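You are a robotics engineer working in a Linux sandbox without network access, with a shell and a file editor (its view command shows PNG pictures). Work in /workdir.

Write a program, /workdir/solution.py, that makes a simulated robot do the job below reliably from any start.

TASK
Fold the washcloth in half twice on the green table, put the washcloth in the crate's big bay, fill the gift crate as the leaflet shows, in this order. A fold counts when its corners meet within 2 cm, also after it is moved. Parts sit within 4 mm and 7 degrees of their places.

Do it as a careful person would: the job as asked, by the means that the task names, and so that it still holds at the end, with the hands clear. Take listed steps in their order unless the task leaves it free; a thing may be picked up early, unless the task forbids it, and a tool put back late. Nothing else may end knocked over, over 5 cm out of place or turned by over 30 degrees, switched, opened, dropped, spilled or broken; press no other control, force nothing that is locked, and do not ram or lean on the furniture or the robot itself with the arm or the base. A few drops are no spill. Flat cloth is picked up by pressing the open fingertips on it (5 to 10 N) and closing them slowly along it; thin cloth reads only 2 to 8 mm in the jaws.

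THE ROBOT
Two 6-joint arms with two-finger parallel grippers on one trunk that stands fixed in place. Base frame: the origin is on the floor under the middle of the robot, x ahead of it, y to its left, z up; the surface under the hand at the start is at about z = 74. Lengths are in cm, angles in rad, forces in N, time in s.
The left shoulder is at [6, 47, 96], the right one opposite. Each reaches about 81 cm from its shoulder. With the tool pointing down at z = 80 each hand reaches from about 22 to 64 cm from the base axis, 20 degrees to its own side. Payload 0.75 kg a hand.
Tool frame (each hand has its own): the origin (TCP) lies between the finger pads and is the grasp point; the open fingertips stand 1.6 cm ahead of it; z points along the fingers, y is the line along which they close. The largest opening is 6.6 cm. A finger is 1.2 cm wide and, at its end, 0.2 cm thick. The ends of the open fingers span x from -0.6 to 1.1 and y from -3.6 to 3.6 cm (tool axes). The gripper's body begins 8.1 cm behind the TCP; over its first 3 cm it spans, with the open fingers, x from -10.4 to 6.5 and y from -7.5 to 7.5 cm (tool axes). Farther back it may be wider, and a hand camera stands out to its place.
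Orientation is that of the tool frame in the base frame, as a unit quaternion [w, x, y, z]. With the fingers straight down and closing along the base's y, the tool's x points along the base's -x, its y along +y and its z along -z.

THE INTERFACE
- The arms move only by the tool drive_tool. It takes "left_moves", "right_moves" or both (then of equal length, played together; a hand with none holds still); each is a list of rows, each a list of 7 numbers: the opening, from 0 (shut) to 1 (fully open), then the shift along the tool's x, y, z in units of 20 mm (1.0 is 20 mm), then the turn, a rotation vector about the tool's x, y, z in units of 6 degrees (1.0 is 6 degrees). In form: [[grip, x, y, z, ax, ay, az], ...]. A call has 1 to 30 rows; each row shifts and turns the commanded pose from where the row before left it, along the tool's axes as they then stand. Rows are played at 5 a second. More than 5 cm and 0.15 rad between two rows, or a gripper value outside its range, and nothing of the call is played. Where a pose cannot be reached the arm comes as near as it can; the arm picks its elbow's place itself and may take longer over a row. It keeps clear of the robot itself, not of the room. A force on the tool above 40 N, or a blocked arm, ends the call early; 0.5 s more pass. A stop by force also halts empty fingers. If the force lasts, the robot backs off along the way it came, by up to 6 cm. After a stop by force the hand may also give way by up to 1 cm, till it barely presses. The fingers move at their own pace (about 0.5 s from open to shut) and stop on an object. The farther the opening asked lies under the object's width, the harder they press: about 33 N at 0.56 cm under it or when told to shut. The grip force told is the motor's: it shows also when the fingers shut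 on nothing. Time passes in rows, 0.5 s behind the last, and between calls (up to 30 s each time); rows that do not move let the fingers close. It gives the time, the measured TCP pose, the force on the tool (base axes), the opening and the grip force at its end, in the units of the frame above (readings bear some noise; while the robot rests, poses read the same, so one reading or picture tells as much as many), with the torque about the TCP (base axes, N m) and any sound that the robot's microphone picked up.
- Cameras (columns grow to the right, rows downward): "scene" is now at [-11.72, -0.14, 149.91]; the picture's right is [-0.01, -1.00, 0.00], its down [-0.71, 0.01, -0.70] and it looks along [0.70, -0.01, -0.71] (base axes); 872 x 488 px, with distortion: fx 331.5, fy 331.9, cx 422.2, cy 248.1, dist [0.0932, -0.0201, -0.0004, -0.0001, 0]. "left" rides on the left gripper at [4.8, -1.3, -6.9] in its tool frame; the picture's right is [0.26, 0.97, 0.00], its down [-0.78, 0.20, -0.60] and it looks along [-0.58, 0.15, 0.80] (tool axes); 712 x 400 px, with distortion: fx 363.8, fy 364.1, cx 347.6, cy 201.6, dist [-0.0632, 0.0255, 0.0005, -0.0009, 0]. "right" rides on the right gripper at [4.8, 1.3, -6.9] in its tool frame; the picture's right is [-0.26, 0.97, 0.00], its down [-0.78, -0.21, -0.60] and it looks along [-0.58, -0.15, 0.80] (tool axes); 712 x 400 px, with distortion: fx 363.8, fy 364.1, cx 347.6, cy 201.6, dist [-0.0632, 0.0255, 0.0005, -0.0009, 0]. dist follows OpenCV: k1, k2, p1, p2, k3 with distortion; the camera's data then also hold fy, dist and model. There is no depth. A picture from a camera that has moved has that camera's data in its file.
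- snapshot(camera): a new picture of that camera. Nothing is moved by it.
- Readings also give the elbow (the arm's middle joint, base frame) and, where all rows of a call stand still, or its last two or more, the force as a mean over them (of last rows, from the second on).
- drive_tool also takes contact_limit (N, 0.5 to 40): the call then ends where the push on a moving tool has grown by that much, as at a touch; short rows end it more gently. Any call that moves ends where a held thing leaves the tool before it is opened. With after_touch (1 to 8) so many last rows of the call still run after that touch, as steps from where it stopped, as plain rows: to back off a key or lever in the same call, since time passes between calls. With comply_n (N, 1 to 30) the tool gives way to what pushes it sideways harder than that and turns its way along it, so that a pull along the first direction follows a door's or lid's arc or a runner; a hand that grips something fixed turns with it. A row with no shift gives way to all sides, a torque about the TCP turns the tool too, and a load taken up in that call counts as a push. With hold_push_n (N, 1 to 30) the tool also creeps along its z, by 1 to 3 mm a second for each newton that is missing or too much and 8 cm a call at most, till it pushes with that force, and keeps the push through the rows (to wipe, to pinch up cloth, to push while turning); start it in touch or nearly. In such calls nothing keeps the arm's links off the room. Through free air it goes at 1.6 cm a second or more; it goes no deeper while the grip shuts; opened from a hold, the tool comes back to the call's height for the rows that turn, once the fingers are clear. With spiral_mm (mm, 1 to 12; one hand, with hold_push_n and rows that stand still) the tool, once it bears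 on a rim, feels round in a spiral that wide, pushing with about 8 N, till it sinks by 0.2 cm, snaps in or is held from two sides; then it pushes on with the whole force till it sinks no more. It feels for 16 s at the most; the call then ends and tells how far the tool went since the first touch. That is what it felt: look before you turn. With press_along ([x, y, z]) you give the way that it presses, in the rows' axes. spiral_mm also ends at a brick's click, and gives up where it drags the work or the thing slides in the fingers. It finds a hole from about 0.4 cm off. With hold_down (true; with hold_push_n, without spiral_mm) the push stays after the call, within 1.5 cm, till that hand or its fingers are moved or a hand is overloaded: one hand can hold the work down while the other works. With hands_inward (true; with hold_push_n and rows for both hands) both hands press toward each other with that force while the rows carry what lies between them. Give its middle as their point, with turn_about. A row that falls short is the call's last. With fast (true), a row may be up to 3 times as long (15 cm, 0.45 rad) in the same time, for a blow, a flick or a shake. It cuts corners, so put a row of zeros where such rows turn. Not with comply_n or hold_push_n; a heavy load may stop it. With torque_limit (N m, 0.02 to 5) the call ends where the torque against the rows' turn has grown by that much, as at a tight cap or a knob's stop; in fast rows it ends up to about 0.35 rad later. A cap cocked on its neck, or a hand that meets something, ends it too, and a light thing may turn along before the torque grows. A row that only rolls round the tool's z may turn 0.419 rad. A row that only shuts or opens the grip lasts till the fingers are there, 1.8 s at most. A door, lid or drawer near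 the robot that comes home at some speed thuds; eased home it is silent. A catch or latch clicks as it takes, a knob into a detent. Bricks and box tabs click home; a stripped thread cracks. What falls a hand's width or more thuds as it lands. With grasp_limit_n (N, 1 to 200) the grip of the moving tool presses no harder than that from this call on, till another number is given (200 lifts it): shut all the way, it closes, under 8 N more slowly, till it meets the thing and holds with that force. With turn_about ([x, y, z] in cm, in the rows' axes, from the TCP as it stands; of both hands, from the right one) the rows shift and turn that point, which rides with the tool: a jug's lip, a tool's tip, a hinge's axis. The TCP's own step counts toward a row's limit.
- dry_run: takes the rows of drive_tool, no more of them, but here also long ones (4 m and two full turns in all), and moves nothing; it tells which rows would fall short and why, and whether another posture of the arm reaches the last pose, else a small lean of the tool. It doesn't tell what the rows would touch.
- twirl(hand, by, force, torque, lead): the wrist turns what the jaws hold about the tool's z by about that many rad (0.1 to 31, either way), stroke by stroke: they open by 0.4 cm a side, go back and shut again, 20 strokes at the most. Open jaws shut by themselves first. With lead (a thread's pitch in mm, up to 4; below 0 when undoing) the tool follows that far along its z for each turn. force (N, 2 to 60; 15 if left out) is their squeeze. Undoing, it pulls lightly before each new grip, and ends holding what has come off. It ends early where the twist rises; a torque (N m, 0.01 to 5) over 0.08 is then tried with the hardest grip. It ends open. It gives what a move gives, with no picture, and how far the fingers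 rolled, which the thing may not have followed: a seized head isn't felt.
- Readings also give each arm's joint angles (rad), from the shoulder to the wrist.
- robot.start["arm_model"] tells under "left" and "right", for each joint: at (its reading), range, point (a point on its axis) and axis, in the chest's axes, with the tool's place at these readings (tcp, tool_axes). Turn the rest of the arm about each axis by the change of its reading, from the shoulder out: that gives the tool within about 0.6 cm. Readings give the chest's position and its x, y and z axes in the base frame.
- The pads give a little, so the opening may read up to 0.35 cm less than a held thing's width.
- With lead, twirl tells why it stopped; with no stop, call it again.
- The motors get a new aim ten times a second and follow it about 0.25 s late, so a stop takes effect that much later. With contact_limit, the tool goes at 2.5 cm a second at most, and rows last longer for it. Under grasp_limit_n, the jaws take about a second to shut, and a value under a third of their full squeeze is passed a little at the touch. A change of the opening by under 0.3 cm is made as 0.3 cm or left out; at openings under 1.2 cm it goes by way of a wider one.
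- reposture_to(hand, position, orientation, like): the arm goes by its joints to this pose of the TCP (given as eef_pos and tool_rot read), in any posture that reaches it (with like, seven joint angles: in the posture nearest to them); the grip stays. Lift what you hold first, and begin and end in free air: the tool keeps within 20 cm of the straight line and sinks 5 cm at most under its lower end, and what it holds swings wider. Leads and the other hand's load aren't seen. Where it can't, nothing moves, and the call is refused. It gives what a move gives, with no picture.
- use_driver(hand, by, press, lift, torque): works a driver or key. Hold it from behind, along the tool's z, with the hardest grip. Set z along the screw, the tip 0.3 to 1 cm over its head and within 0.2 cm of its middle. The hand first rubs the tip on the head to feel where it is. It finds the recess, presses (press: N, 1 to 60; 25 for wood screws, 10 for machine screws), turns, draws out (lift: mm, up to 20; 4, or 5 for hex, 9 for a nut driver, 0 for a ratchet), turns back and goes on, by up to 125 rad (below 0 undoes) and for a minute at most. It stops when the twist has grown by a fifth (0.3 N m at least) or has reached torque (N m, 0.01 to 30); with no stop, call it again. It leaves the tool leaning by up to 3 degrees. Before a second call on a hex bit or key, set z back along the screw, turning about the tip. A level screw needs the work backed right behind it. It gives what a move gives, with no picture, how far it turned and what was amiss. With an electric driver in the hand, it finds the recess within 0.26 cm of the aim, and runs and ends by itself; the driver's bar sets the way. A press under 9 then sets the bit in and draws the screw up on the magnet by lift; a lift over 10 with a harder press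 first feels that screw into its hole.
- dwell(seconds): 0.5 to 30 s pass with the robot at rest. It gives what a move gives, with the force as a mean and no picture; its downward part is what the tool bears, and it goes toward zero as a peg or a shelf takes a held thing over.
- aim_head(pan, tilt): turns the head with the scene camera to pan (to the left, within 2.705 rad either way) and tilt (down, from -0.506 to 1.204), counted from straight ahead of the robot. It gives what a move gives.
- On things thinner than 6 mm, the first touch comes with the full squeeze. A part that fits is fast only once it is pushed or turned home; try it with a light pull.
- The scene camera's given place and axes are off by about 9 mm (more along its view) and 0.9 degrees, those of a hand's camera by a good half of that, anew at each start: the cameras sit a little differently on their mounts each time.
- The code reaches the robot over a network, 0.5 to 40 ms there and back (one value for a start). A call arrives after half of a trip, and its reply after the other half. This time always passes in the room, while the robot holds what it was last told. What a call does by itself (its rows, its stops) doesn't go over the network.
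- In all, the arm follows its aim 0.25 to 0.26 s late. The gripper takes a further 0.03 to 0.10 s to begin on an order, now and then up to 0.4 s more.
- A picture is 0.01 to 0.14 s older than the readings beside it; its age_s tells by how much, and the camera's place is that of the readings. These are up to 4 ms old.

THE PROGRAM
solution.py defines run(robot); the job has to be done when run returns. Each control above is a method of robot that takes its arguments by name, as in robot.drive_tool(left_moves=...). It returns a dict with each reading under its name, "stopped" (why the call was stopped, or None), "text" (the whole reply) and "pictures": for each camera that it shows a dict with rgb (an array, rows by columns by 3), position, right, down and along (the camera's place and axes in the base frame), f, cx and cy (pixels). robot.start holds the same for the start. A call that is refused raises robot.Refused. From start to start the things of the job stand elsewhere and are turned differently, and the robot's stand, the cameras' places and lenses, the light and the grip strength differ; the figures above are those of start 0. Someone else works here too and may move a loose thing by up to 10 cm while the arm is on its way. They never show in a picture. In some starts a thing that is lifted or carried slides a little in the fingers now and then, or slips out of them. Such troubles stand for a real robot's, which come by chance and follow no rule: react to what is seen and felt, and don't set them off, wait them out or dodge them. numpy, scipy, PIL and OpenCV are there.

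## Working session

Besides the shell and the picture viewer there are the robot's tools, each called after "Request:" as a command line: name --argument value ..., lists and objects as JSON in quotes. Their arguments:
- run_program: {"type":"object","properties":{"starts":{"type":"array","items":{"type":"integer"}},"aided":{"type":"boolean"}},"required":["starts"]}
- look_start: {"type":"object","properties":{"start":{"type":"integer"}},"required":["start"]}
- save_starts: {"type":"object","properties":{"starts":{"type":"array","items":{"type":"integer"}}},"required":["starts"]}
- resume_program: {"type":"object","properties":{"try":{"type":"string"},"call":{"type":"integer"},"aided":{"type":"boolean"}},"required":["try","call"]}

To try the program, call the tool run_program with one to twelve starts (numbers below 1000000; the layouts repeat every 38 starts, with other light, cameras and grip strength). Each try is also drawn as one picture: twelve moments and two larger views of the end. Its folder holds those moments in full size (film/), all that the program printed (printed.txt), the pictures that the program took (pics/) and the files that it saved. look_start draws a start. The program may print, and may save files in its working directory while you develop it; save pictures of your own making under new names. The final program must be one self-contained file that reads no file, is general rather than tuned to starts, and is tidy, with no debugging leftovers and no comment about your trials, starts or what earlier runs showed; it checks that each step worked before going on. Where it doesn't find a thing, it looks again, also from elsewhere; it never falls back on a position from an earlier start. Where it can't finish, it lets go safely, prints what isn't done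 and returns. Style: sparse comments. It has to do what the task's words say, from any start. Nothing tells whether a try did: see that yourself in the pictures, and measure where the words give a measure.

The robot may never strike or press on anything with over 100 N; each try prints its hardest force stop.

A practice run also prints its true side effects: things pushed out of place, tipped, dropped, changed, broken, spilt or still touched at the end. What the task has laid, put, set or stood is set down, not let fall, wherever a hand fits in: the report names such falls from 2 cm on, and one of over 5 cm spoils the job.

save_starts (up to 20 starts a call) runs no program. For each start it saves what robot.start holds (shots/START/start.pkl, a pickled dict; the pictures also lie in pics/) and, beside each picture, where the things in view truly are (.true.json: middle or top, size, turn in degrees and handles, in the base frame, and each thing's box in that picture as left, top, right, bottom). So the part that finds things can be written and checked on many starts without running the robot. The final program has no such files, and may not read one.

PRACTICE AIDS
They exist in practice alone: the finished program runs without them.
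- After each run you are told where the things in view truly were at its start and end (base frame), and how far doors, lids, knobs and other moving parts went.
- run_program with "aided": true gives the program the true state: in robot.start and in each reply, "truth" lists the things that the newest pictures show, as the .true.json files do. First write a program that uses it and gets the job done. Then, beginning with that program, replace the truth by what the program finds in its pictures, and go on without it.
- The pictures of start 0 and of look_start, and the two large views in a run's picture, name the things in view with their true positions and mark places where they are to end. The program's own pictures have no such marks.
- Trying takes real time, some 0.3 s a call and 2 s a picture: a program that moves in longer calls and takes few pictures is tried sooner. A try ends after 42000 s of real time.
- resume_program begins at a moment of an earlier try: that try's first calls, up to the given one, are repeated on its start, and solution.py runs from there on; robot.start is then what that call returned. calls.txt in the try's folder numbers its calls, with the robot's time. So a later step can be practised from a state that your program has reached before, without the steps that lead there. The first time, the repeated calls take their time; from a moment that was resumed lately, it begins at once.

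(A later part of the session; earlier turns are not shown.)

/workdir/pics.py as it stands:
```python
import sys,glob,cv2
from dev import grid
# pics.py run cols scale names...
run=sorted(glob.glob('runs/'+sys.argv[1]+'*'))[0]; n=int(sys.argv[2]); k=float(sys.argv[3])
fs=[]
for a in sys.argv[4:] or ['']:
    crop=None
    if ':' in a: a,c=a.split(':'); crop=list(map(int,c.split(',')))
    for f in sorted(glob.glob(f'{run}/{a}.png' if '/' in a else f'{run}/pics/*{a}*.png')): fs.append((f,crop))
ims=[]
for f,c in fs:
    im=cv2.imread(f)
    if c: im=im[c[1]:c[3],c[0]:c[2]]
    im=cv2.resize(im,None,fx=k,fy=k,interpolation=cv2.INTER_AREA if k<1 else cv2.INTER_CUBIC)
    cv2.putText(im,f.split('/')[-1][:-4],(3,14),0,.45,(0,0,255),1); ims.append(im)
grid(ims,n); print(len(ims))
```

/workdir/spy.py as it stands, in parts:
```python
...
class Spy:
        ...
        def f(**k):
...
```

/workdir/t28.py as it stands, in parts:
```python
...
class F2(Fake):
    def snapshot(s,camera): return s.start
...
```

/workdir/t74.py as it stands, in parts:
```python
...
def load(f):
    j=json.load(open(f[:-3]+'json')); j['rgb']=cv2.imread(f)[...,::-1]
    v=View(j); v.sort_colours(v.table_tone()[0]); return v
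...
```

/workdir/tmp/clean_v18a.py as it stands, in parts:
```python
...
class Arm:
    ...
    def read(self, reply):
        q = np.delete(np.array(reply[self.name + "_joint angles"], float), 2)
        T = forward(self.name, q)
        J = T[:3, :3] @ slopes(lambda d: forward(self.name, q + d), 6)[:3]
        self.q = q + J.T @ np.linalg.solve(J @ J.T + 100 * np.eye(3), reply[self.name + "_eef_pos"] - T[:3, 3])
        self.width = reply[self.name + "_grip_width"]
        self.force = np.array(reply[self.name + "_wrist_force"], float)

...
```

View /workdir/tmp/m.png

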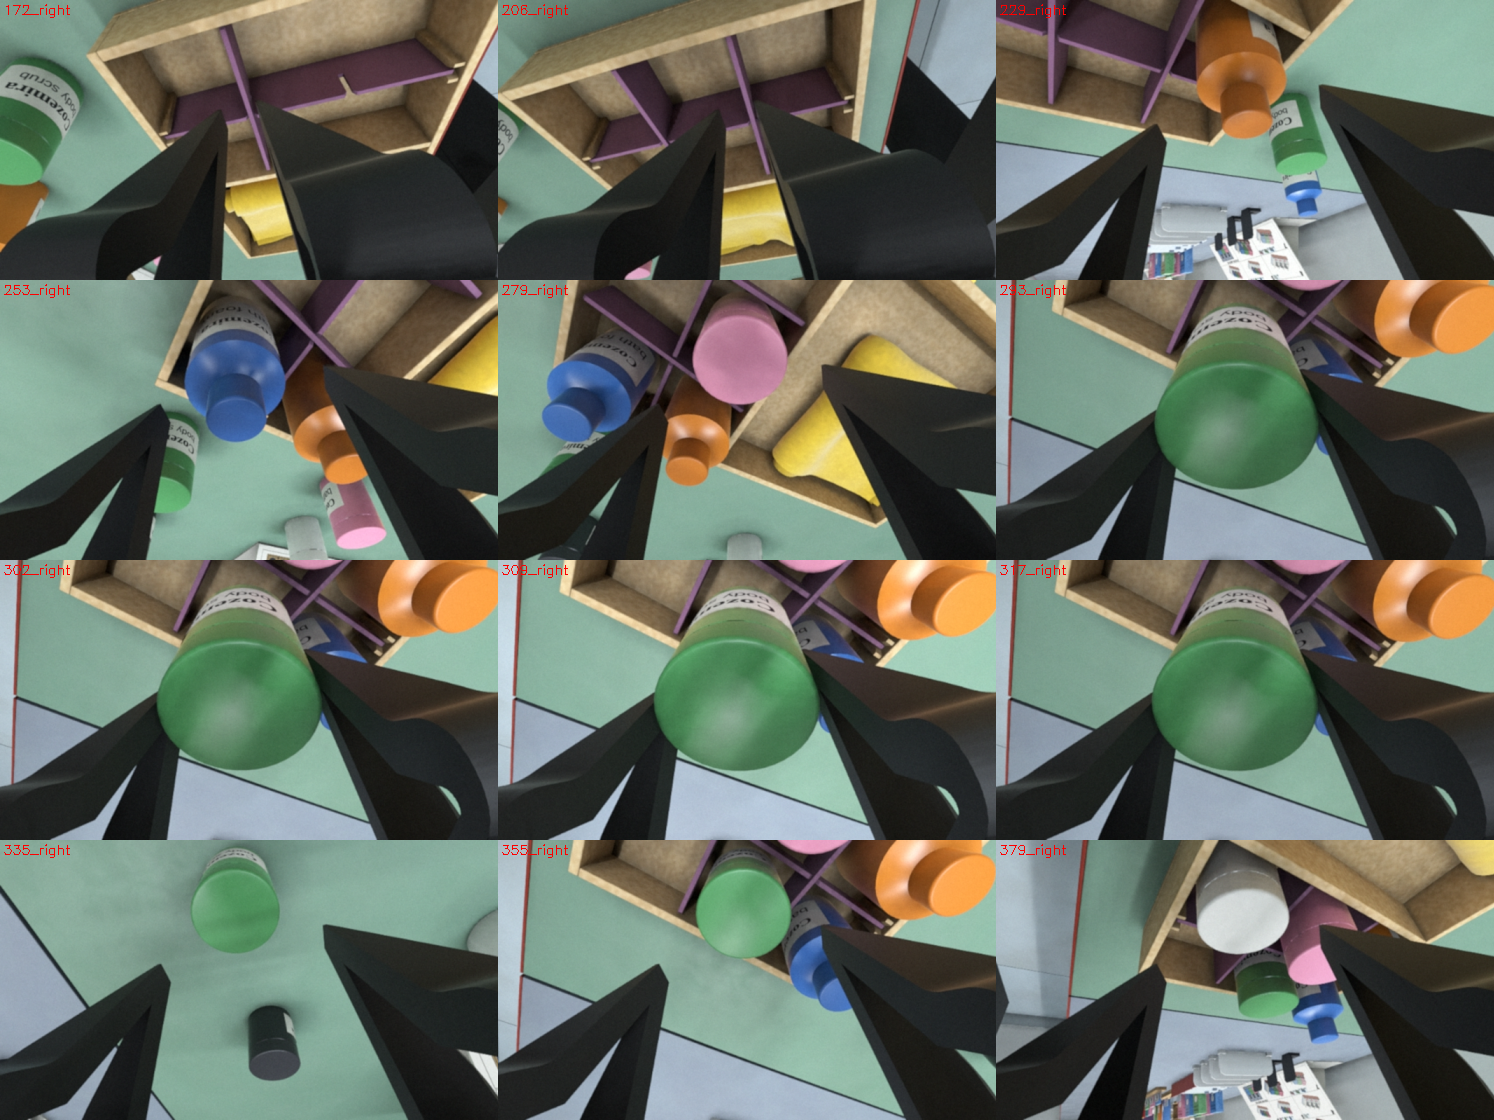

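```bash
cd /workdir && python3 - <<'E'
import glob
c=[l.split()[0] for l in open('runs/117_start695377/calls.txt') if 'snapshot' in l]
p=sorted(f.split('/')[-1][:-4] for f in glob.glob('runs/117_start695377/pics/*.png'))[3:]
print(len(c),len(p)); print([(a,b) for a,b in zip(c,p)][38:])
E
cat > m51.py <<'E'
def run(robot):
    np.set_printoptions(precision=2,suppress=True)
    t=robot.snapshot(camera='scene')['truth']; t=t['things'] if isinstance(t,dict) else t
    for x in t: print({k:v for k,v in x.items() if k in ('name','middle','top','turn','own_corners','turn_deg')})
E
cat spy.py | head -60; cat build.sh
```

```text
103 103
[('120', '138_right'), ('122', '140_left'), ('129', '148_scene'), ('130', '149_right'), ('137', '157_scene'), ('138', '158_right'), ('148', '169_scene'), ('149', '170_right'), ('151', '172_right'), ('153', '174_left'), ('159', '181_scene'), ('160', '182_right'), ('168', '191_scene'), ('169', '192_right'), ('179', '203_scene'), ('180', '204_right'), ('182', '206_right'), ('184', '208_scene'), ('186', '210_right'), ('190', '214_right'), ('195', '220_right'), ('204', '229_right'), ('206', '232_scene'), ('208', '234_right'), ('211', '237_right'), ('216', '243_right'), ('226', '253_right'), ('228', '256_scene'), ('230', '258_right'), ('234', '262_right'), ('240', '268_right'), ('250', '279_right'), ('252', '281_scene'), ('254', '283_right'), ('258', '287_right'), ('264', '293_right'), ('272', '302_right'), ('279', '309_right'), ('287', '317_right'), ('302', '333_scene'), ('304', '335_right'), ('308', '339_right'), ('313', '344_right'), ('323', '355_right'), ('325', '357_scene'), ('327', '359_right'), ('331', '363_right'), ('336', '368_right'), ('346', '379_right'), ('348', '381_scene'), ('350', '383_right'), ('354', '387_right'), ('359', '392_right'),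 ('367', '400_scene'), ('369', '402_right'), ('372', '405_right'), ('378', '411_right'), ('388', '422_right'), ('390', '424_left'), ('399', '433_scene'), ('400', '434_right'), ('410', '444_left'), ('412', '446_scene'), ('413', '447_right'), ('422', '456_right')]
import pickle, time, traceback, os
np.set_printoptions(precision=2, suppress=True, linewidth=220)
LOG = open('log.txt', 'w'); TIMES = open('times.txt', 'w')
def fmt(w):
    if isinstance(w, (float, np.floating)): return f'{w:.2f}'
    if isinstance(w, np.ndarray): return np.array2string(w, precision=2).replace('\n', '')
    if isinstance(w, (list, tuple)): return '(' + ' '.join(map(fmt, w)) + ')'
    return str(w)
class Spy:
    def __init__(s, robot): s.r, s.start, s.Refused, s.n, s.last, s.truth = robot, robot.start, robot.Refused, 0, robot.start, {}; s.keep(robot.start)
    def keep(s, r):
        t = r.get('truth')
        if t:
            new = {}
            for x in (t['things'] if isinstance(t, dict) else t): new.setdefault(x['name'], []).append(x)
            s.truth.update(new)
    def __getattr__(s, name):
        def f(**k):
            s.n += 1; t0 = time.time()
            try: r = getattr(s.r, name)(**k)
            except s.Refused as e:
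                note('REFUSED', name, e); raise
            s.keep(r); TIMES.write(f"{s.n} {name} {r.get('time', 0):.1f} {time.time() - t0:.1f} {time.time() % 1e4:.0f}\n"); TIMES.flush()
            if 'time' in r: s.last = r
            if r.get('stopped'): note('STOPPED', name, r['stopped'])
            return r
        return f
SPY = [None]
def note(*w):
    LOG.write(f'{SPY[0].n:03d} ' + ' '.join(map(fmt, w)) + '\n'); LOG.flush()
Body.note = lambda self, *w: note(*w)
def checkpoint(job, tag):
    r = job.body.robot; job.body.robot = None
    pickle.dump(job.__dict__, open(f'cp_{tag}.pkl', 'wb')) if False else pickle.dump(dump(job), open(f'cp_{tag}.pkl', 'wb'))
    job.body.robot = r; note('CHECKPOINT', tag, 'call', r.n)
def dump(job):
    import copy
    plain = lambda o: {k: v for k, v in o.__dict__.items() if is_plain(v)}
    return dict(job=plain(job), world=plain(job.world), body=plain(job.body), arms=[plain(a) for a in job.arms], holder=job.world.holder and job.world.holder.name, shapes={k:(v.boxes,v.tubes,v.step) for k,v in job.world.shapes.items()})
def is_plain(v):
    if isinstance(v, dict): return all(is_plain(k) and is_plain(x) for k, x in v.items())
    if isinstance(v, (list, tuple, set)): return all(map(is_plain, v))
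    return v is None or isinstance(v, (np.ndarray, np.generic, str, int, float, bool))
def restore(job, path, call):
    d = pickle.loads(path); d['body'].pop('robot', None)
    if len(d['world']['x'])==48: d['world']['x']=np.r_[d['world']['x'],np.zeros(6)]; d['world']['cov']=np.pad(d['world']['cov'],(0,6)); d['world']['tones']=d['body'].pop('tones')
    for k,v in d.get('shapes',{}).items(): job.world.shapes[k]=Shape(*v)
    job.__dict__.update(d['job']); job.world.__dict__.update(d['world']); job.body.__dict__.update(d['body'])
    for a, x in zip(job.arms, d['arms']):
        a.__dict__.update(x); a.error = job.world.x[PARTS[a.name]]
    job.world.holder=getattr(job,d['holder']) if d.get('holder') else None
    job.body.robot.n = call
def guarded(f):
    def run(robot):
        SPY[0] = Spy(robot)
        try: f(SPY[0])
        except Exception:
            LOG.write(traceback.format_exc()); LOG.flush(); print(traceback.format_exc()[-300:])
    return run
#!/bin/bash
# build.sh [extra files...]: concatenates src/*.py (and dev mains) into solution.py; without extras the dev hooks are stripped
python3 - "$@" <<'PY'
import sys,glob,re
parts=[]
for f in sorted(glob.glob('src/[a-z]_*.py'))+sys.argv[1:]:
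    t=''.join(l for l in open(f) if not l.startswith('from src.'))
    parts.append(t.strip('\n'))
s='\n\n\n'.join(parts)+'\n'
if len(sys.argv)==1:
    s=s.replace('''    def note(self, *words):
        pass

''','')
    s=''.join(l for l in s.splitlines(True) if not re.match(r'\s*(self\.)?body\.note\(',l))
    assert 'note(' not in s and 'truth' not in s
open('solution.py','w').write(s)
PY
python3 -m py_compile solution.py && wc -l solution.py
```

```bash
cd /workdir && cat kit.py | head -80; cat full.py; python3 -c "
import json,glob
f=sorted(glob.glob('shots/*/pics/*scene*.true.json')+glob.glob('shots/*/*scene*.true.json'))[0]
d=json.load(open(f)); d=d['things'] if isinstance(d,dict) else d
for x in d: print(x)" | cut -c1-400
```

```text
KIND={'long':'long divider','short':'short divider','card':'gift card'}
def truth_of(job):
    """held thing relative to the crate: truth minus estimate"""
    tr=job.body.robot.truth; w=job.world
    if not tr or w.grip is None: return ''
    if job.fresh: w.look()
    S=w.shapes['held']; P=inv(w.place('crate'))@w.place('held'); e=apply(P,S.middle)
    b=tr["crate's big bay"][0]; R=rz(b['yaw']+90); c=np.array(b['top'])-R@(0,6.7,.6)
    t=min((t for n in (*KIND.values(),*NAMES) for t in tr.get(n,[])),key=lambda t:np.linalg.norm(t['centre']-c-e))
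    return 'true',(t['centre']-c)@R,'est',e,'yaw',t['yaw'],round(float(np.degrees(np.arctan2(P[1,0],P[0,0]))),1),'tilt',t.get('tilt'),round(float(np.degrees(np.arccos(min(1,P[2,2])))),1),'crate',c[:2]
NAMES=('bath oil bottle','bath foam bottle','bath salt jar','body scrub jar','body butter jar','clay mask jar')
Setup.truth=truth_of; Setup.fresh=True
Setup.fresh=False
def tc(job,tag):
    t=job.body.robot.truth.get('washcloth',[{}])[0]; C=np.array(t.get('own_corners',np.zeros((4,3))))
    D=C[:,None]-C; note('CORNERS',tag,C.ravel(),'xy',np.linalg.norm(D[...,:2],axis=2)[np.triu_indices(4,1)],'3d',np.linalg.norm(D,axis=2).max())
def traced(job):
    for name in ('fold_first','fold_second','stow'):
        def wrap(f,name=name):
            def g(*a,**k):
                tc(job,'before '+name); checkpoint(job,'pre_'+name); f(*a,**k)
            return g
        setattr(job,name,wrap(getattr(job,name)))
def do_steps(job,first=0,skip=(),last=99):
    traced(job)
    for k,(name,step,*a) in enumerate(job.steps()):
        if k<first or k in skip or k>last: continue
        try: step(*a)
        except (Trouble,job.body.robot.Refused) as e:
            note('TROUBLE',name,e); print('TROUBLE',name,e); checkpoint(job,f'trouble{k}'); job.let_go()
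            if k in (0,2,3,4): return
        if k==1: tc(job,'end')
        note('DONE',name,job.body.robot.last['time']); checkpoint(job,f's{k}')
{'name': 'washcloth', 'centre': [48.6, 6.9, 74.4], 'corners': [[33.4, 21.1, 74.3], [34.1, -8.1, 74.3], [63.3, -7.2, 74.4], [63.1, 21.8, 74.3]], 'top_z': 75.8, 'own_corners': [[33.4, 21.1, 74.3], [34.1, -8.1, 74.3], [63.3, -7.2, 74.4], [63.1, 21.8, 74.3]], 'lies_open': 0.98, 'box': [339, 236, 451, 320]}
{'name': 'green table', 'top': [65.5, -3.0, 74.0], 'size': [118.0, 84.0], 'yaw': -90.0}
{'name': "crate's big bay", 'top': [38.3, -23.3, 74.6], 'size': [19.6, 19.2], 'yaw': -90.0}
{'name': 'long divider', 'centre': [42.2, 31.2, 76.5], 'size': [19.0, 0.3, 4.2], 'yaw': -108.0, 'tilt': 0, 'foot_top_z': [74.4, 78.6], 'box': [271, 274, 338, 299]}
{'name': 'short divider', 'centre': [38.9, 35.6, 76.5], 'size': [12.6, 0.3, 4.2], 'yaw': -108.0, 'tilt': 0, 'foot_top_z': [74.4, 78.6], 'box': [261, 287, 308, 306]}
{'name': 'short divider', 'centre': [34.6, 37.0, 76.5], 'size': [12.6, 0.3, 4.2], 'yaw': -108.0, 'tilt': 0, 'foot_top_z': [74.4, 78.6], 'box': [249, 301, 298, 322]}
{'name': 'gift card', 'centre': [33.6, 26.4, 77.2], 'size': [5.0, 0.2, 5.6], 'yaw': -108.0, 'tilt': 0, 'foot_top_z': [74.4, 80.0], 'box': [304, 304, 326, 320]}
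{'name': 'bath oil bottle', 'centre': [68.2, -17.7, 78.9], 'size': [5.0, 5.0, 9.8], 'yaw': -158.0, 'tilt': 0, 'foot_top_z': [74.0, 83.8], 'box': [465, 202, 482, 232]}
{'name': 'bath foam bottle', 'centre': [60.2, -37.6, 78.9], 'size': [5.0, 5.0, 9.8], 'yaw': 52.0, 'tilt': 0, 'foot_top_z': [74.0, 83.8], 'box': [530, 219, 553, 250]}
{'name': 'bath salt jar', 'centre': [54.5, -25.8, 77.7], 'size': [5.2, 5.2, 7.4], 'yaw': -105.0, 'tilt': 0, 'foot_top_z': [74.0, 81.4], 'box': [495, 235, 517, 262]}
{'name': 'body scrub jar', 'centre': [79.8, -38.2, 77.7], 'size': [5.2, 5.2, 7.4], 'yaw': 30.0, 'tilt': 0, 'foot_top_z': [74.0, 81.4], 'box': [519, 183, 540, 209]}
{'name': 'body butter jar', 'centre': [56.4, -52.3, 77.2], 'size': [5.2, 5.2, 6.4], 'yaw': 41.0, 'tilt': 0, 'foot_top_z': [74.0, 80.4], 'box': [581, 232, 609, 259]}
{'name': 'clay mask jar', 'centre': [55.2, -18.2, 77.2], 'size': [5.2, 5.2, 6.4], 'yaw': -180.0, 'tilt': 0, 'foot_top_z': [74.0, 80.4], 'box': [470, 236, 490, 262]}
{'name': 'lane divider', 'centre': [61.0, -80.5, 76.9], 'size': [1.4, 15.4, 5.8], 'yaw': -90.0, 'tilt': 0, 'foot_top_z': [74.0, 79.8], 'box': [665, 211, 707, 260]}
{'name': 'lane divider', 'centre': [61.0, -85.5, 76.9], 'size': [1.4, 15.4, 5.8], 'yaw': -90.0, 'tilt': 0, 'foot_top_z': [74.0, 79.8], 'box': [687, 211, 725, 259]}
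{'name': 'divider rack', 'centre': [37.9, 32.6, 74.7], 'size': [20.8, 11.2, 1.4], 'yaw': -108.0, 'tilt': 0, 'foot_top_z': [74.0, 75.4], 'box': [248, 280, 343, 336]}
```

```bash
cd /workdir && cat > solution.py <<'E'
def run(robot):
    t=robot.snapshot(camera='scene')['truth']; t=t['things'] if isinstance(t,dict) else t
    for x in t:
        if 'divider' in x['name'] and 'l' != x['name'][0] or 'bottle' in x['name'] or 'bay' in x['name'] or 'salt' in x['name']: print(x['name'][:9],x.get('centre',x.get('top')),x['yaw'],x.get('tilt'),end=' | ')
E
```

```text
(no output)
```

Request:
resume_program --try "117_start695377" --call 226 --aided true

```text
start 695377: the program ran to its end; ended at 313 s after 1 calls; force stops 0; side effects: none; picture: runs/118_start695377/film.png
truly, at the start (base frame, cm): washcloth middle [41.7, 5.5, 74.4], its own corners [[26.9, 20.2, 74.3], [26.7, -9.2, 74.3], [56.0, -9.1, 74.4], [56.7, 19.8, 74.3]], 99% lying open; green table top [65.5, -3.0, 74.0], turned -90.0 degrees; crate's big bay top [38.3, -23.3, 74.6], turned -90.0 degrees; long divider middle [36.5, 33.0, 76.5], turned -87.0 degrees; short divider middle [31.8, 36.0, 76.5], turned -87.0 degrees; short divider middle [27.3, 35.7, 76.5], turned -87.0 degrees; gift card middle [30.2, 25.5, 77.2], turned -87.0 degrees; bath oil bottle middle [70.1, -33.4, 78.9], turned 177.0 degrees; bath foam bottle middle [64.5, -51.7, 78.9], turned -120.0 degrees; bath salt jar middle [55.1, -22.5, 77.7], turned 51.0 degrees; body scrub jar middle [56.6, -43.9, 77.7], turned -79.0 degrees; body butter jar middle [66.1, -19.9, 77.2], turned 173.0 degrees; clay mask jar middle [73.6, -42.9, 77.2], turned 152.0 degrees; lane divider middle [61.0, -80.5, 76.9], turned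 -90.0 degrees; lane divider middle [61.0, -85.5, 76.9], turned -90.0 degrees; divider rack middle [32.0, 32.8, 74.7], turned -87.0 degrees
truly, at the end (base frame, cm): washcloth middle [40.1, -20.9, 76.0], its own corners [[46.2, -13.8, 75.8], [46.6, -15.1, 77.3], [46.5, -13.8, 77.7], [47.1, -13.8, 77.0]], 24% lying open; green table top [65.5, -3.0, 74.0], turned -90.0 degrees; crate's big bay top [38.3, -23.3, 74.6], turned -90.0 degrees; long divider middle [38.1, -40.1, 76.7], turned -180.0 degrees; short divider middle [41.3, -40.1, 76.7], turned -101.0 degrees; short divider middle [35.0, -40.2, 76.7], turned -91.0 degrees; gift card middle [30.2, 25.5, 77.2], turned -86.0 degrees; bath oil bottle middle [44.8, -36.6, 79.5], turned 121.0 degrees; bath foam bottle middle [44.7, -43.6, 79.5], turned -71.0 degrees; bath salt jar middle [55.1, -22.5, 77.7], turned 51.0 degrees; body scrub jar middle [56.6, -43.9, 77.7], turned -79.0 degrees; body butter jar middle [66.1, -19.9, 77.2], turned 173.0 degrees; clay mask jar middle [73.6, -42.9, 77.2], turned 152.0 degrees; gift crate middle [38.0, -30.0, 76.6], turned -90.0 degrees; divider rack middle [31.9, 32.8, 74.7], turned -86.0 degrees; lane divider middle [61.0, -80.5, 76.9], turned -90.0 degrees
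crate's b [38.3, -23.3, 74.6] -90.0 None | short div [41.3, -40.1, 76.7] -101.0 0 | short div [35.0, -40.2, 76.7] -91.0 2 | bath oil  [44.8, -36.6, 79.5] 121.0 0 | bath foam [44.7, -43.6, 79.5] -71.0 0 | bath salt [55.1, -22.5, 77.7] 51.0 0 | divider r [31.9, 32.8, 74.7] -86.0 0 |
```

```bash
cd /workdir && cp tmp/clean_v18a.py solution.py
```

```text
(no output)
```

```bash
cd /workdir && cmp solution.py tmp/clean_v18a.py
python3 pics.py 117_start695377 3 0.72 172_right 182_right 192_right 204_right 206_right 220_right 229_right 243_right 253_right
```

```text
9
```

View /workdir/tmp/m.png

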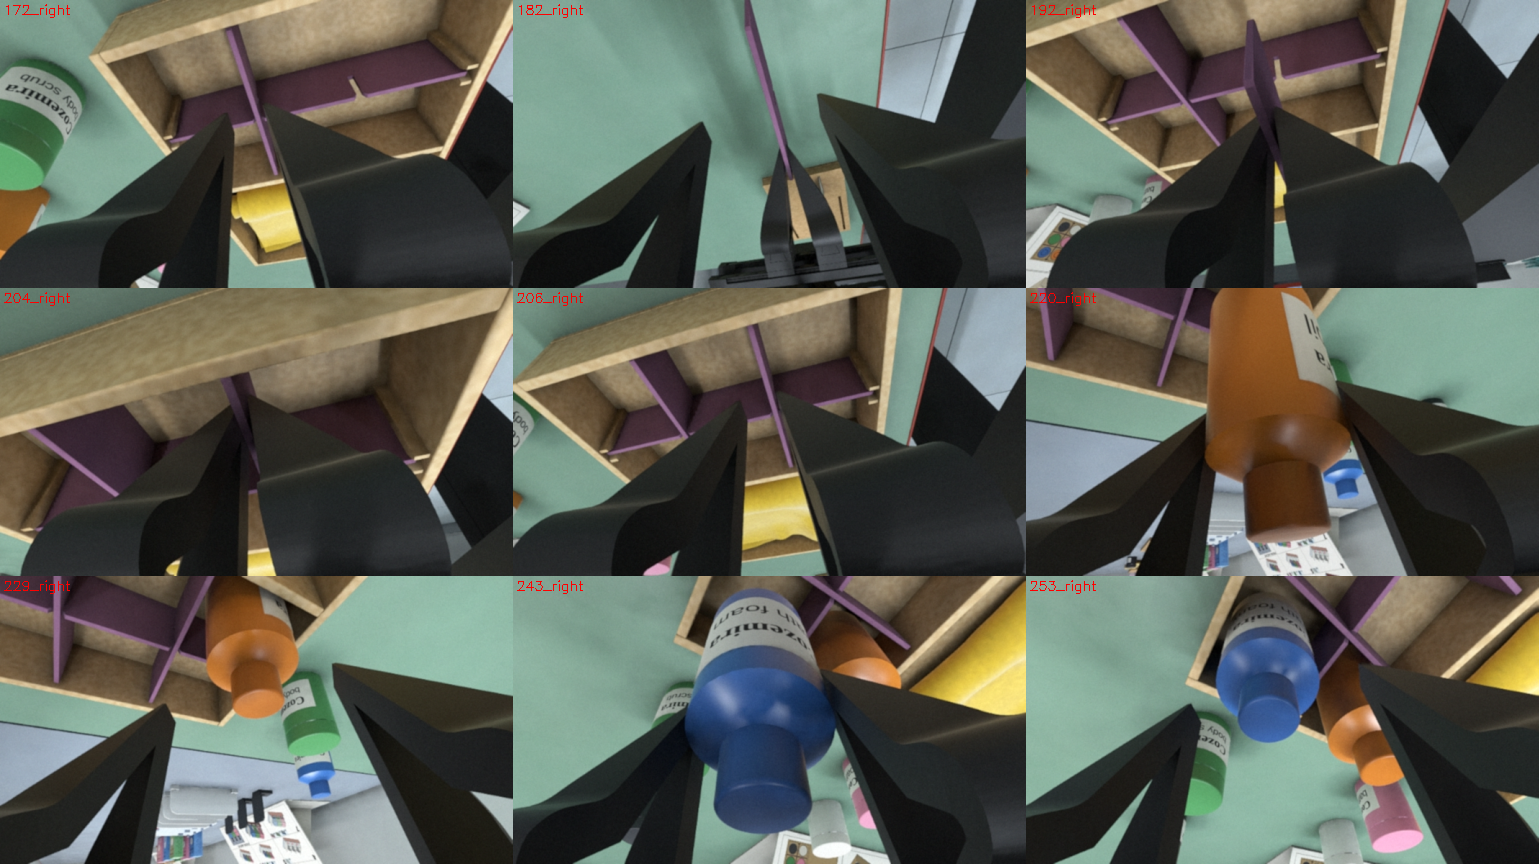

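```bash
cd /workdir && cat > tmp/tiny.py <<'E'
def run(robot):
    t=robot.snapshot(camera='scene')['truth']; t=t['things'] if isinstance(t,dict) else t
    for x in t:
        if 'short' in x['name'] or 'bottle' in x['name']: print(x['name'][:9],x.get('centre',x.get('top')),x['yaw'],x.get('tilt'),end=' | ')
E
cp tmp/tiny.py solution.py; sed -n 196,226p runs/117_start695377/calls.txt | tr '\n' ';'
```

```text
196 270.6 s drive_tool;197 271.3 s drive_tool;198 273.8 s drive_tool;199 274.5 s drive_tool;200 275.3 s drive_tool;201 276.1 s drive_tool;202 277.6 s drive_tool;203 280.2 s drive_tool;204 280.2 s snapshot;205 284.0 s drive_tool;206 284.0 s snapshot;207 287.2 s drive_tool;208 287.2 s snapshot;209 289.0 s drive_tool;210 289.7 s drive_tool;211 289.7 s snapshot;212 291.8 s drive_tool;213 293.4 s drive_tool;214 295.1 s drive_tool;215 300.1 s drive_tool;216 300.1 s snapshot;217 302.4 s drive_tool;218 303.2 s drive_tool;219 303.9 s drive_tool;220 306.8 s drive_tool;221 307.5 s drive_tool;222 308.2 s drive_tool;223 309.0 s drive_tool;224 310.1 s drive_tool;225 312.7 s drive_tool;226 312.7 s snapshot;
```

Request:
resume_program --try "117_start695377" --call 216 --aided true

```text
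start 695377: the program ran to its end; ended at 300 s after 1 calls; force stops 0; side effects: gc foam is still touched; picture: runs/119_start695377/film.png
truly, at the start (base frame, cm): washcloth middle [41.7, 5.5, 74.4], its own corners [[26.9, 20.2, 74.3], [26.7, -9.2, 74.3], [56.0, -9.1, 74.4], [56.7, 19.8, 74.3]], 99% lying open; green table top [65.5, -3.0, 74.0], turned -90.0 degrees; crate's big bay top [38.3, -23.3, 74.6], turned -90.0 degrees; long divider middle [36.5, 33.0, 76.5], turned -87.0 degrees; short divider middle [31.8, 36.0, 76.5], turned -87.0 degrees; short divider middle [27.3, 35.7, 76.5], turned -87.0 degrees; gift card middle [30.2, 25.5, 77.2], turned -87.0 degrees; bath oil bottle middle [70.1, -33.4, 78.9], turned 177.0 degrees; bath foam bottle middle [64.5, -51.7, 78.9], turned -120.0 degrees; bath salt jar middle [55.1, -22.5, 77.7], turned 51.0 degrees; body scrub jar middle [56.6, -43.9, 77.7], turned -79.0 degrees; body butter jar middle [66.1, -19.9, 77.2], turned 173.0 degrees; clay mask jar middle [73.6, -42.9, 77.2], turned 152.0 degrees; lane divider middle [61.0, -80.5, 76.9], turned -90.0 degrees; lane divider middle [61.0, -85.5, 76.9], turned -90.0 degrees; divider rack middle [32.0, 32.8, 74.7], turned -87.0 degrees
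truly, at the end (base frame, cm): washcloth middle [40.1, -20.9, 76.0], its own corners [[46.2, -13.8, 75.8], [46.6, -15.1, 77.3], [46.5, -13.8, 77.7], [47.1, -13.8, 77.0]], 24% lying open; green table top [65.5, -3.0, 74.0], turned -90.0 degrees; crate's big bay top [38.3, -23.3, 74.6], turned -90.0 degrees; long divider middle [38.3, -40.1, 76.7], turned 180.0 degrees; short divider middle [41.5, -40.1, 76.7], turned -90.0 degrees; short divider middle [35.1, -40.2, 76.7], turned -91.0 degrees; gift card middle [30.2, 25.5, 77.2], turned -86.0 degrees; bath oil bottle middle [44.8, -36.6, 79.5], turned 121.0 degrees; bath foam bottle middle [44.9, -43.2, 85.9], turned -70.0 degrees; bath salt jar middle [55.1, -22.5, 77.7], turned 51.0 degrees; body scrub jar middle [56.6, -43.9, 77.7], turned -79.0 degrees; body butter jar middle [66.1, -19.9, 77.2], turned 173.0 degrees; clay mask jar middle [73.6, -42.9, 77.2], turned 152.0 degrees; gift crate middle [38.0, -30.0, 76.6], turned -90.0 degrees; divider rack middle [31.9, 32.8, 74.7], turned -86.0 degrees; lane divider middle [61.0, -80.5, 76.9], turned -90.0 degrees
short div [41.5, -40.1, 76.7] -90.0 0 | short div [35.1, -40.2, 76.7] -91.0 0 | bath oil  [44.8, -36.6, 79.5] 121.0 0 | bath foam [44.9, -43.2, 85.9] -70.0 0 |
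```

```bash
cd /workdir && cp tmp/clean_v18a.py solution.py
```

```text
(no output)
```

```bash
cd /workdir; ls -d runs/09[45]* runs/102* runs/091* | head -40 | tr '\n' ' '; grep -h -A6 " hover ('true'" runs/102_start66/log.txt | tail -44 | cut -c1-230; grep -n "def settle" -A32 src/c_robot.py; grep -n "def play" -A48 src/c_robot.py
```

```text
runs/091_start53 runs/091_start56 runs/091_start61 runs/091_start68 runs/091_start71 runs/091_start75 runs/094_start77 runs/094_start78 runs/094_start79 runs/094_start82 runs/094_start83 runs/094_start84 runs/094_start88 runs/094_start96 runs/095_start100 runs/095_start102 runs/095_start103 runs/095_start114 runs/095_start118 runs/095_start128 runs/095_start85 runs/095_start86 runs/095_start95 runs/095_start98 runs/102_start66 runs/102_start67 runs/102_start69 runs/102_start70 runs/102_start72 runs/102_start73 runs/102_start74 281:    def settle(self, goals, within=0.1, tries=4):
282-        """In free air, trims the commands until the tools rest at their goals."""
283-        for _ in range(tries):
284-            paths = {}
285-            for arm, T in goals.items():
286-                miss = untwist(inv(arm.tool()) @ T)
287-                if np.linalg.norm(miss[:3]) + 8 * np.linalg.norm(miss[3:]) > within:
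288-                    arm.trim = np.clip(arm.trim + np.clip(arm.aim - arm.q, -0.02, 0.02), -0.04, 0.04)
289-                    arm.aim = arm.q
290-                    paths[arm] = arm.line(T)
291-            if not paths or self.play(paths):
292-                return
293-
294-    def grip(self, arm, opening, rows=2, **options):
295-        return self.play({arm: [arm.aim] * rows}, {arm: [opening]}, **options)
254:    def play(self, paths, openings=None, **options):
255-        """Plays joint paths of one or both arms together. Gives why it stopped early, or None."""
256-        count = max(map(len, paths.values()))
257-        for first in range(0, count, 30):
258-            moves = {}
259-            for arm, path in paths.items():
260-                rows = moves[arm.name + "_moves"] = []
261-                for i in range(first, min(first + 30, count)):
262-                    if openings and arm in openings:
263-                        arm.opening = openings[arm][min(i, len(openings[arm]) - 1)]
264-                    T = arm.order(path[min(i, len(path) - 1)])
265-                    d = untwist(inv(arm.command) @ T)
266-                    d /= max(1, np.linalg.norm(d[:3]) / 4.9, np.linalg.norm(d[3:]) / 0.148)
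267-                    arm.command = arm.command @ twist(d)
268-                    rows.append(np.r_[np.clip(arm.opening / OPEN, 0, 1), d[:3] / 2, d[3:] / np.radians(6)].tolist())
269-            stopped = self.call("drive_tool", **moves, **options)["stopped"]
270-            for arm in paths:
271-                if stopped or np.abs(arm.q - arm.aim).max() > 0.15:
272-                    arm.aim, arm.command, arm.lost = arm.q, forward(arm.name, arm.q), True
273-                    stopped = stopped or "fell short"
274-            if stopped:
275-                return stopped
276-        return None
277-
278-    def go(self, arm, *poses, step=3.0, turn=0.1):
279-        return self.play({arm: arm.line(*poses, step=step, turn=turn)})
280-
281-    def settle(self, goals, within=0.1, tries=4):
282-        """In free air, trims the commands until the tools rest at their goals."""
283-        for _ in range(tries):
284-            paths = {}
285-            for arm, T in goals.items():
286-                miss = untwist(inv(arm.tool()) @ T)
287-                if np.linalg.norm(miss[:3]) + 8 * np.linalg.norm(miss[3:]) > within:
288-                    arm.trim = np.clip(arm.trim + np.clip(arm.aim - arm.q, -0.02, 0.02), -0.04, 0.04)
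289-                    arm.aim = arm.q
290-                    paths[arm] = arm.line(T)
291-            if not paths or self.play(paths):
292-                return
293-
294-    def grip(self, arm, opening, rows=2, **options):
295-        return self.play({arm: [arm.aim] * rows}, {arm: [opening]}, **options)
```

```bash
cd /workdir; cmp solution.py tmp/clean_v18a.py; ls runs/102_start66 | head -30 | tr '\n' ' '; grep -n "hover\|low\|down\|placed\|STOPPED" runs/102_start66/log.txt | tail -32 | cut -c1-260
```

```text
calls.txt cp_pre_fold_first.pkl cp_pre_fold_second.pkl cp_pre_stow.pkl cp_s0.pkl cp_s1.pkl cp_s10.pkl cp_s11.pkl cp_s12.pkl cp_s2.pkl cp_s3.pkl cp_s4.pkl cp_s5.pkl cp_s6.pkl cp_s7.pkl cp_s8.pkl cp_s9.pkl film film.png log.txt pics printed.txt solution.py times.txt 188:170 hover (true [ -3.5 -10.   10.3] est [ -3.45 -10.    10.35] yaw -90.00 -89.50 tilt 9 8.50 crate [ 38.3 -30. ])
225:198 hover (true [ 6.3 -6.7 10.6] est [ 6.42 -6.81 10.59] yaw 130.00 -44.60 tilt 0 0.30 crate [ 38.3 -30. ])
226:199 low [-0.06 -0.06 -0.62 -0.    0.01 -0.  ] [0.9 0.2 0.3]
227:203 down [-0.01  0.23 -0.05 -0.01  0.    0.  ] [ 0.2  1.3 -0.5] (true [ 6.5 -6.6  5.5] est [ 6.66 -6.66  5.53] yaw 130.00 -44.90 tilt 0 0.60 crate [ 38.3 -30. ])
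233:205 placed [0.12 0.19 0.02] (true [ 6.5 -6.6  5.5] est [ 6.62 -6.65  5.5 ] yaw 130.00 -45.00 tilt 0 0.00 crate [ 38.3 -30. ])
260:222 hover (true [  6.4 -13.3  10.7] est [  6.46 -13.31  10.76] yaw -28.00 -45.10 tilt 0 0.40 crate [ 38.3 -30. ])
261:223 low [-0.14  0.09 -0.73 -0.   -0.    0.01] [-0.1 -0.1  0.7]
262:225 down [-0.04 -0.06 -0.06 -0.   -0.   -0.01] [-1.1 -0.4  9.2] (true [  6.4 -13.4   5.5] est [  6.48 -13.43   5.54] yaw -28.00 -44.60 tilt 0 0.20 crate [ 38.3 -30. ])
267:227 placed [ 0.   -0.1   0.02] (true [  6.4 -13.4   5.5] est [  6.5  -13.46   5.5 ] yaw -28.00 -45.00 tilt 0 0.00 crate [ 38.3 -30. ])
288:243 hover (true [-0.1 -6.9  9.6] est [-0.04 -6.86  9.59] yaw -31.00 -45.20 tilt 0 0.10 crate [ 38.3 -30. ])
289:244 low [-0.33  0.12 -0.44  0.01 -0.    0.  ] [0.4 1.4 1. ]
290:248 down [-0.1   0.21 -0.12 -0.   -0.    0.01] [0.5 1.5 0.4] (true [ 0.2 -6.7  4.5] est [ 0.19 -6.7   4.45] yaw -32.00 -45.20 tilt 1 0.40 crate [ 38.3 -30. ])
293:250 placed [ 0.24  0.17 -0.  ] (true [ 0.2 -6.7  4.3] est [ 0.24 -6.67  4.3 ] yaw -31.00 -45.00 tilt 0 0.00 crate [ 38.3 -30. ])
297:256 low [-0.05 -0.1  -0.14  0.01  0.01 -0.  ] [ 2.4  2.3 -3.7]
298:259 down [ 0.06  0.03 -0.07 -0.    0.    0.  ] [-0.7  0.5  1.7] (true [-0.1 -6.7  4.3] est [-0.03 -6.74  4.33] yaw -31.00 -45.10 tilt 1 0.40 crate [ 38.3 -30. ])
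301:261 placed [0.01 0.15 0.  ] (true [ 0.  -6.7  4.3] est [ 0.01 -6.69  4.3 ] yaw -31.00 -45.00 tilt 0 0.00 crate [ 38.3 -30. ])
322:278 hover (true [ -0.2 -13.3   9.6] est [ -0.18 -13.28   9.57] yaw -39.00 -44.90 tilt 1 0.20 crate [ 38.3 -30. ])
323:279 low [ 0.08  0.17 -0.78 -0.01 -0.01  0.  ] [0.6 0.4 1.4]
324:282 down [-0.14  0.18 -0.07 -0.01  0.   -0.  ] [ 0.  -0.3  9.4] (true [  0.2 -13.3   4.3] est [  0.23 -13.31   4.37] yaw -39.00 -44.90 tilt 1 0.40 crate [ 38.3 -30. ])
329:284 placed [ 0.28  0.02 -0.01] (true [  0.2 -13.3   4.3] est [  0.28 -13.34   4.29] yaw -39.00 -45.00 tilt 0 0.00 crate [ 38.3 -30. ])
333:290 low [ 0.08 -0.08 -0.27  0.01  0.   -0.  ] [ 4.1 -0.2 -3.2]
334:292 down [ 0.06  0.08 -0.01 -0.01 -0.01 -0.  ] [ 0.7 -0.3  0.7] (true [  0.  -13.3   4.3] est [  0.04 -13.25   4.3 ] yaw -39.00 -44.90 tilt 1 0.60 crate [ 38.3 -30. ])
338:294 placed [ 0.07  0.04 -0.01] (true [  0.  -13.3   4.3] est [  0.07 -13.32   4.29] yaw -39.00 -45.00 tilt 0 0.00 crate [ 38.3 -30. ])
354:309 hover (true [-6.6 -7.   9. ] est [-6.57 -6.92  9.01] yaw -63.00 -44.70 tilt 0 0.30 crate [ 38.3 -30. ])
355:310 low [-0.12  0.07 -0.56 -0.    0.   -0.  ] [0.3 1.3 0.9]
356:312 down [-0.06  0.03  0.02  0.   -0.   -0.  ] [-1.6 -0.7  9.2] (true [-6.5 -6.9  3.8] est [-6.43 -6.88  3.79] yaw -63.00 -44.90 tilt 0 0.30 crate [ 38.3 -30. ])
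359:314 placed [ 0.04 -0.03  0.  ] (true [-6.5 -6.9  3.8] est [-6.46 -6.87  3.8 ] yaw -63.00 -45.00 tilt 0 0.00 crate [ 38.3 -30. ])
373:330 hover (true [ -6.6 -13.4   9.1] est [ -6.55 -13.41   9.08] yaw 9.00 45.10 tilt 0 0.10 crate [ 38.3 -30. ])
374:331 low [ 0.09 -0.08 -0.59  0.   -0.   -0.  ] [1.2 0.8 0.3]
375:334 down [-0.14 -0.09  0.03  0.   -0.    0.  ] [-1.4 -0.6 11.9] (true [ -6.4 -13.3   3.8] est [ -6.32 -13.32   3.77] yaw 8.00 44.90 tilt 0 0.20 crate [ 38.3 -30. ])
379:336 placed [0.25 0.05 0.  ] (true [ -6.4 -13.4   3.8] est [ -6.25 -13.31   3.8 ] yaw 8.00 45.00 tilt 0 0.00 crate [ 38.3 -30. ])
394:360 hover (true [-10.9   6.4  10.5] est [-10.96   6.3   10.47] yaw -91.00 -90.50 tilt 13 12.30 crate [ 38.3 -30. ])
```

```bash
cd /workdir && cat > t75.py <<'E'
import glob,re,numpy as np
np.set_printoptions(precision=2,suppress=True,linewidth=200)
num=lambda s:[float(x) for x in re.findall(r'-?\d+\.?\d*',s)]
L=[];Dn=[];P=[];H=[]
for f in sorted(glob.glob('runs/0[89]*/log.txt')+glob.glob('runs/1*/log.txt')):
    lines=open(f).read().splitlines()
    for i,l in enumerate(lines):
        w=l.split()
        if len(w)<2: continue
        if w[1]=='low':
            v=num(l)[1:]; L.append(v[:9])
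            if np.hypot(v[0],v[1])>0.45 or v[2]<-1.1 or np.linalg.norm(v[6:9])>9 or 'STOPPED' in lines[i-1]:
                print(f[5:-8],l[:90]); print('     ',lines[i-1][:120]); print('     ',lines[i+1][:200])
        if w[1]=='down': Dn.append(num(l)[1:10])
L=np.array(L);Dn=np.array(Dn); print(len(L)); print(L.mean(0),L.std(0)); print(Dn.mean(0),Dn.std(0)); print(np.sort(np.hypot(Dn[:,0],Dn[:,1]))[-12:]); print(np.sort(Dn[:,2])[-12:],np.sort(Dn[:,2])[:5])
E
python3 t75.py; python3 - <<'E'
import glob,numpy as np,json
for n in ('243_right','253_right'):
    d=json.load(open(f'/workdir/runs/117_start695377/pics/{n}.json')); print({k:d[k] for k in d if k in('position','along','right','down')})
E
ls runs/117_start695377/film
```

```text
091_start61 181 low [-0.46  0.03 -0.36  0.    0.   -0.01] [ 0.8 -1.4 -0.1]
      180 hover (true [ 6.2 -6.9 10.5] est [ 6.38 -6.74 10.67] yaw -106.00 44.80 tilt 0 0.40 crate [ 38.3 -30. ])
      183 down [-0.07 -0.12 -0.14  0.   -0.    0.01] [-4.8 -1.4  7.9] (true [ 6.3 -7.1  5.5] est [ 6.57 -6.94  5.64] yaw -106.00 44.40 tilt 0 0.30 crate [ 38.3 -30. ])
091_start68 267 low [-0.53 -0.09 -0.42  0.01  0.01  0.  ] [-0.4 -0.1  0.9]
      266 hover (true [  0.1 -13.3   9.6] est [  0.05 -13.41   9.67] yaw 38.00 44.50 tilt 1 0.20 crate [ 38.4 -31.4])
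      270 down [-0.11  0.05 -0.03 -0.01 -0.01  0.  ] [-6.3 -0.2 10.4] (true [  0.  -13.2   4.4] est [  0.   -13.26   4.4 ] yaw 39.00 45.20 tilt 2 0.40 crate [ 38.4 -31.4])
094_start78 236 low [-0.52  0.18 -0.54  0.   -0.    0.  ] [0.3 0.8 0.5]
      235 hover (true [-0.1 -7.   9.5] est [-0.14 -6.91  9.6 ] yaw -91.00 -45.20 tilt 1 0.50 crate [ 38.3 -40. ])
      239 down [-0.09  0.21  0.01 -0.    0.    0.  ] [-1.8 -0.1  1.4] (true [ 0.2 -6.8  4.3] est [ 0.21 -6.74  4.34] yaw -91.00 -45.00 tilt 0 0.20 crate [ 38.3 -40. ])
094_start84 192 low [-0.21 -0.07 -1.38 -0.   -0.01 -0.01] [-8.9 -1.9 -2.1]
      191 caught (true [23.  -6.9  5.7] est [23.01 -6.97  5.77] yaw -90.00 10.80 tilt 1 0.60 crate [ 38.3 -30. ])
      196 down [-0.03 -0.03 -0.16  0.   -0.   -0.01] [ 0.2 -0.3  3.2] (true [23.4 -6.8  5. ] est [23.38 -6.87  5.04] yaw -90.00 10.90 tilt 1 0.20 crate [ 38.3 -30. ])
094_start84 235 low [-0.47  0.02 -0.55  0.   -0.   -0.  ] [1.2 0.4 0.3]
      234 hover (true [  6.4 -13.4  10.7] est [  6.51 -13.34  10.81] yaw 47.00 45.20 tilt 0 0.20 crate [ 38.3 -30. ])
      239 down [-0.14 -0.28 -0.05  0.01 -0.01  0.  ] [ 0.3 -0.7  4.2] (true [  6.6 -13.5   5.5] est [  6.8  -13.48   5.57] yaw 46.00 44.80 tilt 1 0.80 crate [ 38.3 -30. ])
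095_start100 217 low [-0.39 -0.27 -0.77  0.01 -0.   -0.  ] [ 0.2 -0.4  0.1]
      216 hover (true [  6.1 -13.7  10.8] est [  6.52 -13.4   10.8 ] yaw 36.00 45.10 tilt 1 0.20 crate [ 38.2 -30. ])
      221 down [-0.05 -0.14  0.    0.01  0.   -0.01] [-0.3 -2.   4.6] (true [  6.2 -13.8   5.5] est [  6.64 -13.43   5.5 ] yaw 37.00 45.20 tilt 1 0.60 crate [ 38.2 -30. ])
095_start114 227 low [-0.31  0.35 -0.62 -0.01 -0.   -0.  ] [ 0.8  0.6 -0.3]
      226 hover (true [ 6.4 -6.7 10.6] est [ 6.58 -6.74 10.73] yaw 131.00 -44.90 tilt 0 0.30 crate [ 38.3 -31.3])
      231 down [-0.06  0.08 -0.12 -0.01 -0.01 -0.01] [-3.6  0.2  6.7] (true [ 6.4 -6.7  5.5] est [ 6.57 -6.77  5.62] yaw 131.00 -44.50 tilt 1 0.50 crate [ 38.3 -31.3])
095_start86 225 low [-0.59 -0.11 -0.59  0.01 -0.   -0.  ] [ 0.4 -0.1 -0.7]
      224 hover (true [  6.3 -13.4  10.7] est [  6.44 -13.25  10.76] yaw -48.00 45.20 tilt 0 0.20 crate [ 38.4 -31.4])
      229 down [-0.06 -0.07 -0.03  0.   -0.    0.  ] [-6.1 -0.3  4.9] (true [  6.4 -13.4   5.5] est [  6.57 -13.38   5.54] yaw -48.00 44.80 tilt 0 0.10 crate [ 38.4 -31.4])
095_start95 305 low [-0.48  0.1  -0.49  0.   -0.    0.  ] [0.8 1.5 0.3]
      304 hover (true [-6.6 -7.   9.1] est [-6.57 -6.87  9.1 ] yaw 168.00 -44.90 tilt 0 0.40 crate [ 38.3 -30. ])
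      307 down [-0.06 -0.01 -0.01 -0.   -0.   -0.01] [-4.3  0.3 12.4] (true [-6.6 -7.   3.8] est [-6.48 -6.88  3.85] yaw 168.00 -44.50 tilt 0 0.20 crate [ 38.3 -30. ])
095_start98 268 low [-0.49 -0.27 -0.73  0.01 -0.   -0.01] [ 0.1 -0.2  1.5]
      267 hover (true [ -0.2 -13.4   9.6] est [ -0.04 -13.37   9.57] yaw -132.00 45.60 tilt 0 0.30 crate [ 38.3 -40. ])
      271 down [ 0.09  0.05 -0.01 -0.   -0.    0.01] [-3.8  0.3  7.5] (true [ -0.3 -13.4   4.3] est [ -0.12 -13.37   4.27] yaw -133.00 44.60 tilt 1 0.50 crate [ 38.3 -40. ])
095_start98 312 low [-0.47 -0.14 -0.49  0.   -0.   -0.01] [ 0.1 -1.   0.2]
      311 hover (true [ -6.6 -13.5   9. ] est [ -6.52 -13.48   9.02] yaw -66.00 44.70 tilt 0 0.10 crate [ 38.3 -40. ])
      314 down [-0.   -0.01  0.01 -0.   -0.    0.  ] [-2.1  0.2  4.6] (true [ -6.6 -13.4   3.8] est [ -6.49 -13.36   3.79] yaw -66.00 44.90 tilt 0 0.20 crate [ 38.3 -40. ])
102_start69 264 low [-0.88 -0.3  -0.42  0.   -0.01 -0.01] [ 0.5 -0.2  0.5]
      263 hover (true [  0.  -13.2   9.6] est [  0.15 -13.25   9.69] yaw -74.00 45.10 tilt 1 0.40 crate [ 38.2 -30. ])
      266 down [-0.14 -0.07 -0.09 -0.   -0.01  0.  ] [-6.8 -1.4 16. ] (true [ -0.2 -13.3   4.4] est [  0.09 -13.35   4.46] yaw -75.00 44.90 tilt 2 0.70 crate [ 38.2 -30. ])
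102_start72 247 low [-0.36 -0.01 -1.03  0.    0.    0.  ] [-2.8 -0.3 -1. ]
      247 STOPPED drive_tool stopped in row 1 (right hand): the held thing left the tool; the commanded pose is now the measur
      251 down [ 0.09  0.02  0.06  0.    0.01 -0.  ] [-3.2 -0.6  1.7] (true [29.8  0.   3.7] est [30.32  1.47  3.61] yaw -137.00 16.40 tilt 0 0.40 crate [ 38.3 -30. ])
102_start74 196 low [-0.42 -0.2  -0.52  0.    0.   -0.01] [ 0.6 -0.1  0.8]
      195 hover (true [ 6.3 -6.8 10.6] est [ 6.47 -6.72 10.78] yaw 75.00 45.80 tilt 0 0.30 crate [ 38.3 -30. ])
      198 down [ 0.    0.   -0.22  0.01 -0.01  0.01] [-7.  -2.7 12.3] (true [ 6.2 -7.1  5.5] est [ 6.42 -6.92  5.66] yaw 74.00 44.30 tilt 0 0.70 crate [ 38.3 -30. ])
102_start74 338 low [-0.26  0.55 -0.77 -0.   -0.01 -0.  ] [0.6 1.4 0.6]
      337 hover (true [ -6.6 -13.4   9.1] est [ -6.61 -13.33   9.08] yaw 133.00 -44.70 tilt 1 0.20 crate [ 38.3 -30. ])
      342 down [-0.04 -0.03 -0.05 -0.   -0.   -0.  ] [-0.6 -0.4  9.9] (true [ -6.5 -13.4   3.8] est [ -6.49 -13.41   3.85] yaw 133.00 -44.70 tilt 1 0.30 crate [ 38.3 -30. ])
208
[-0.14  0.01 -0.53  0.   -0.    0.    0.73  0.07 -0.17] [0.16 0.14 0.19 0.01 0.01 0.01 1.3  0.7  1.69]
[-0.07  0.   -0.03  0.   -0.   -0.   -1.06 -0.32  5.12] [0.08 0.11 0.07 0.01 0.   0.01 1.86 0.82 4.3 ]
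[0.27 0.28 0.28 0.28 0.3  0.3  0.3  0.31 0.31 0.35 0.38 0.41]
[0.06 0.06 0.07 0.08 0.08 0.08 0.08 0.1  0.1  0.11 0.13 0.19] [-0.22 -0.2  -0.18 -0.18 -0.17]
{'position': [40.46, -46.32, 93.87], 'right': [-0.4826, 0.8721, 0.0817], 'down': [0.6565, 0.2984, 0.6928], 'along': [0.5797, 0.388, -0.7165]}
{'position': [39.11, -47.18, 92.34], 'right': [-0.4779, 0.8735, 0.0931], 'down': [0.6717, 0.2951, 0.6794], 'along': [0.566, 0.3873, -0.7278]}
00_0s.png
01_53s.png
02_83s.png
03_114s.png
04_151s.png
05_215s.png
06_245s.png
07_300s.png
08_347s.png
09_459s.png
10_519s.png
11_571s.png
```

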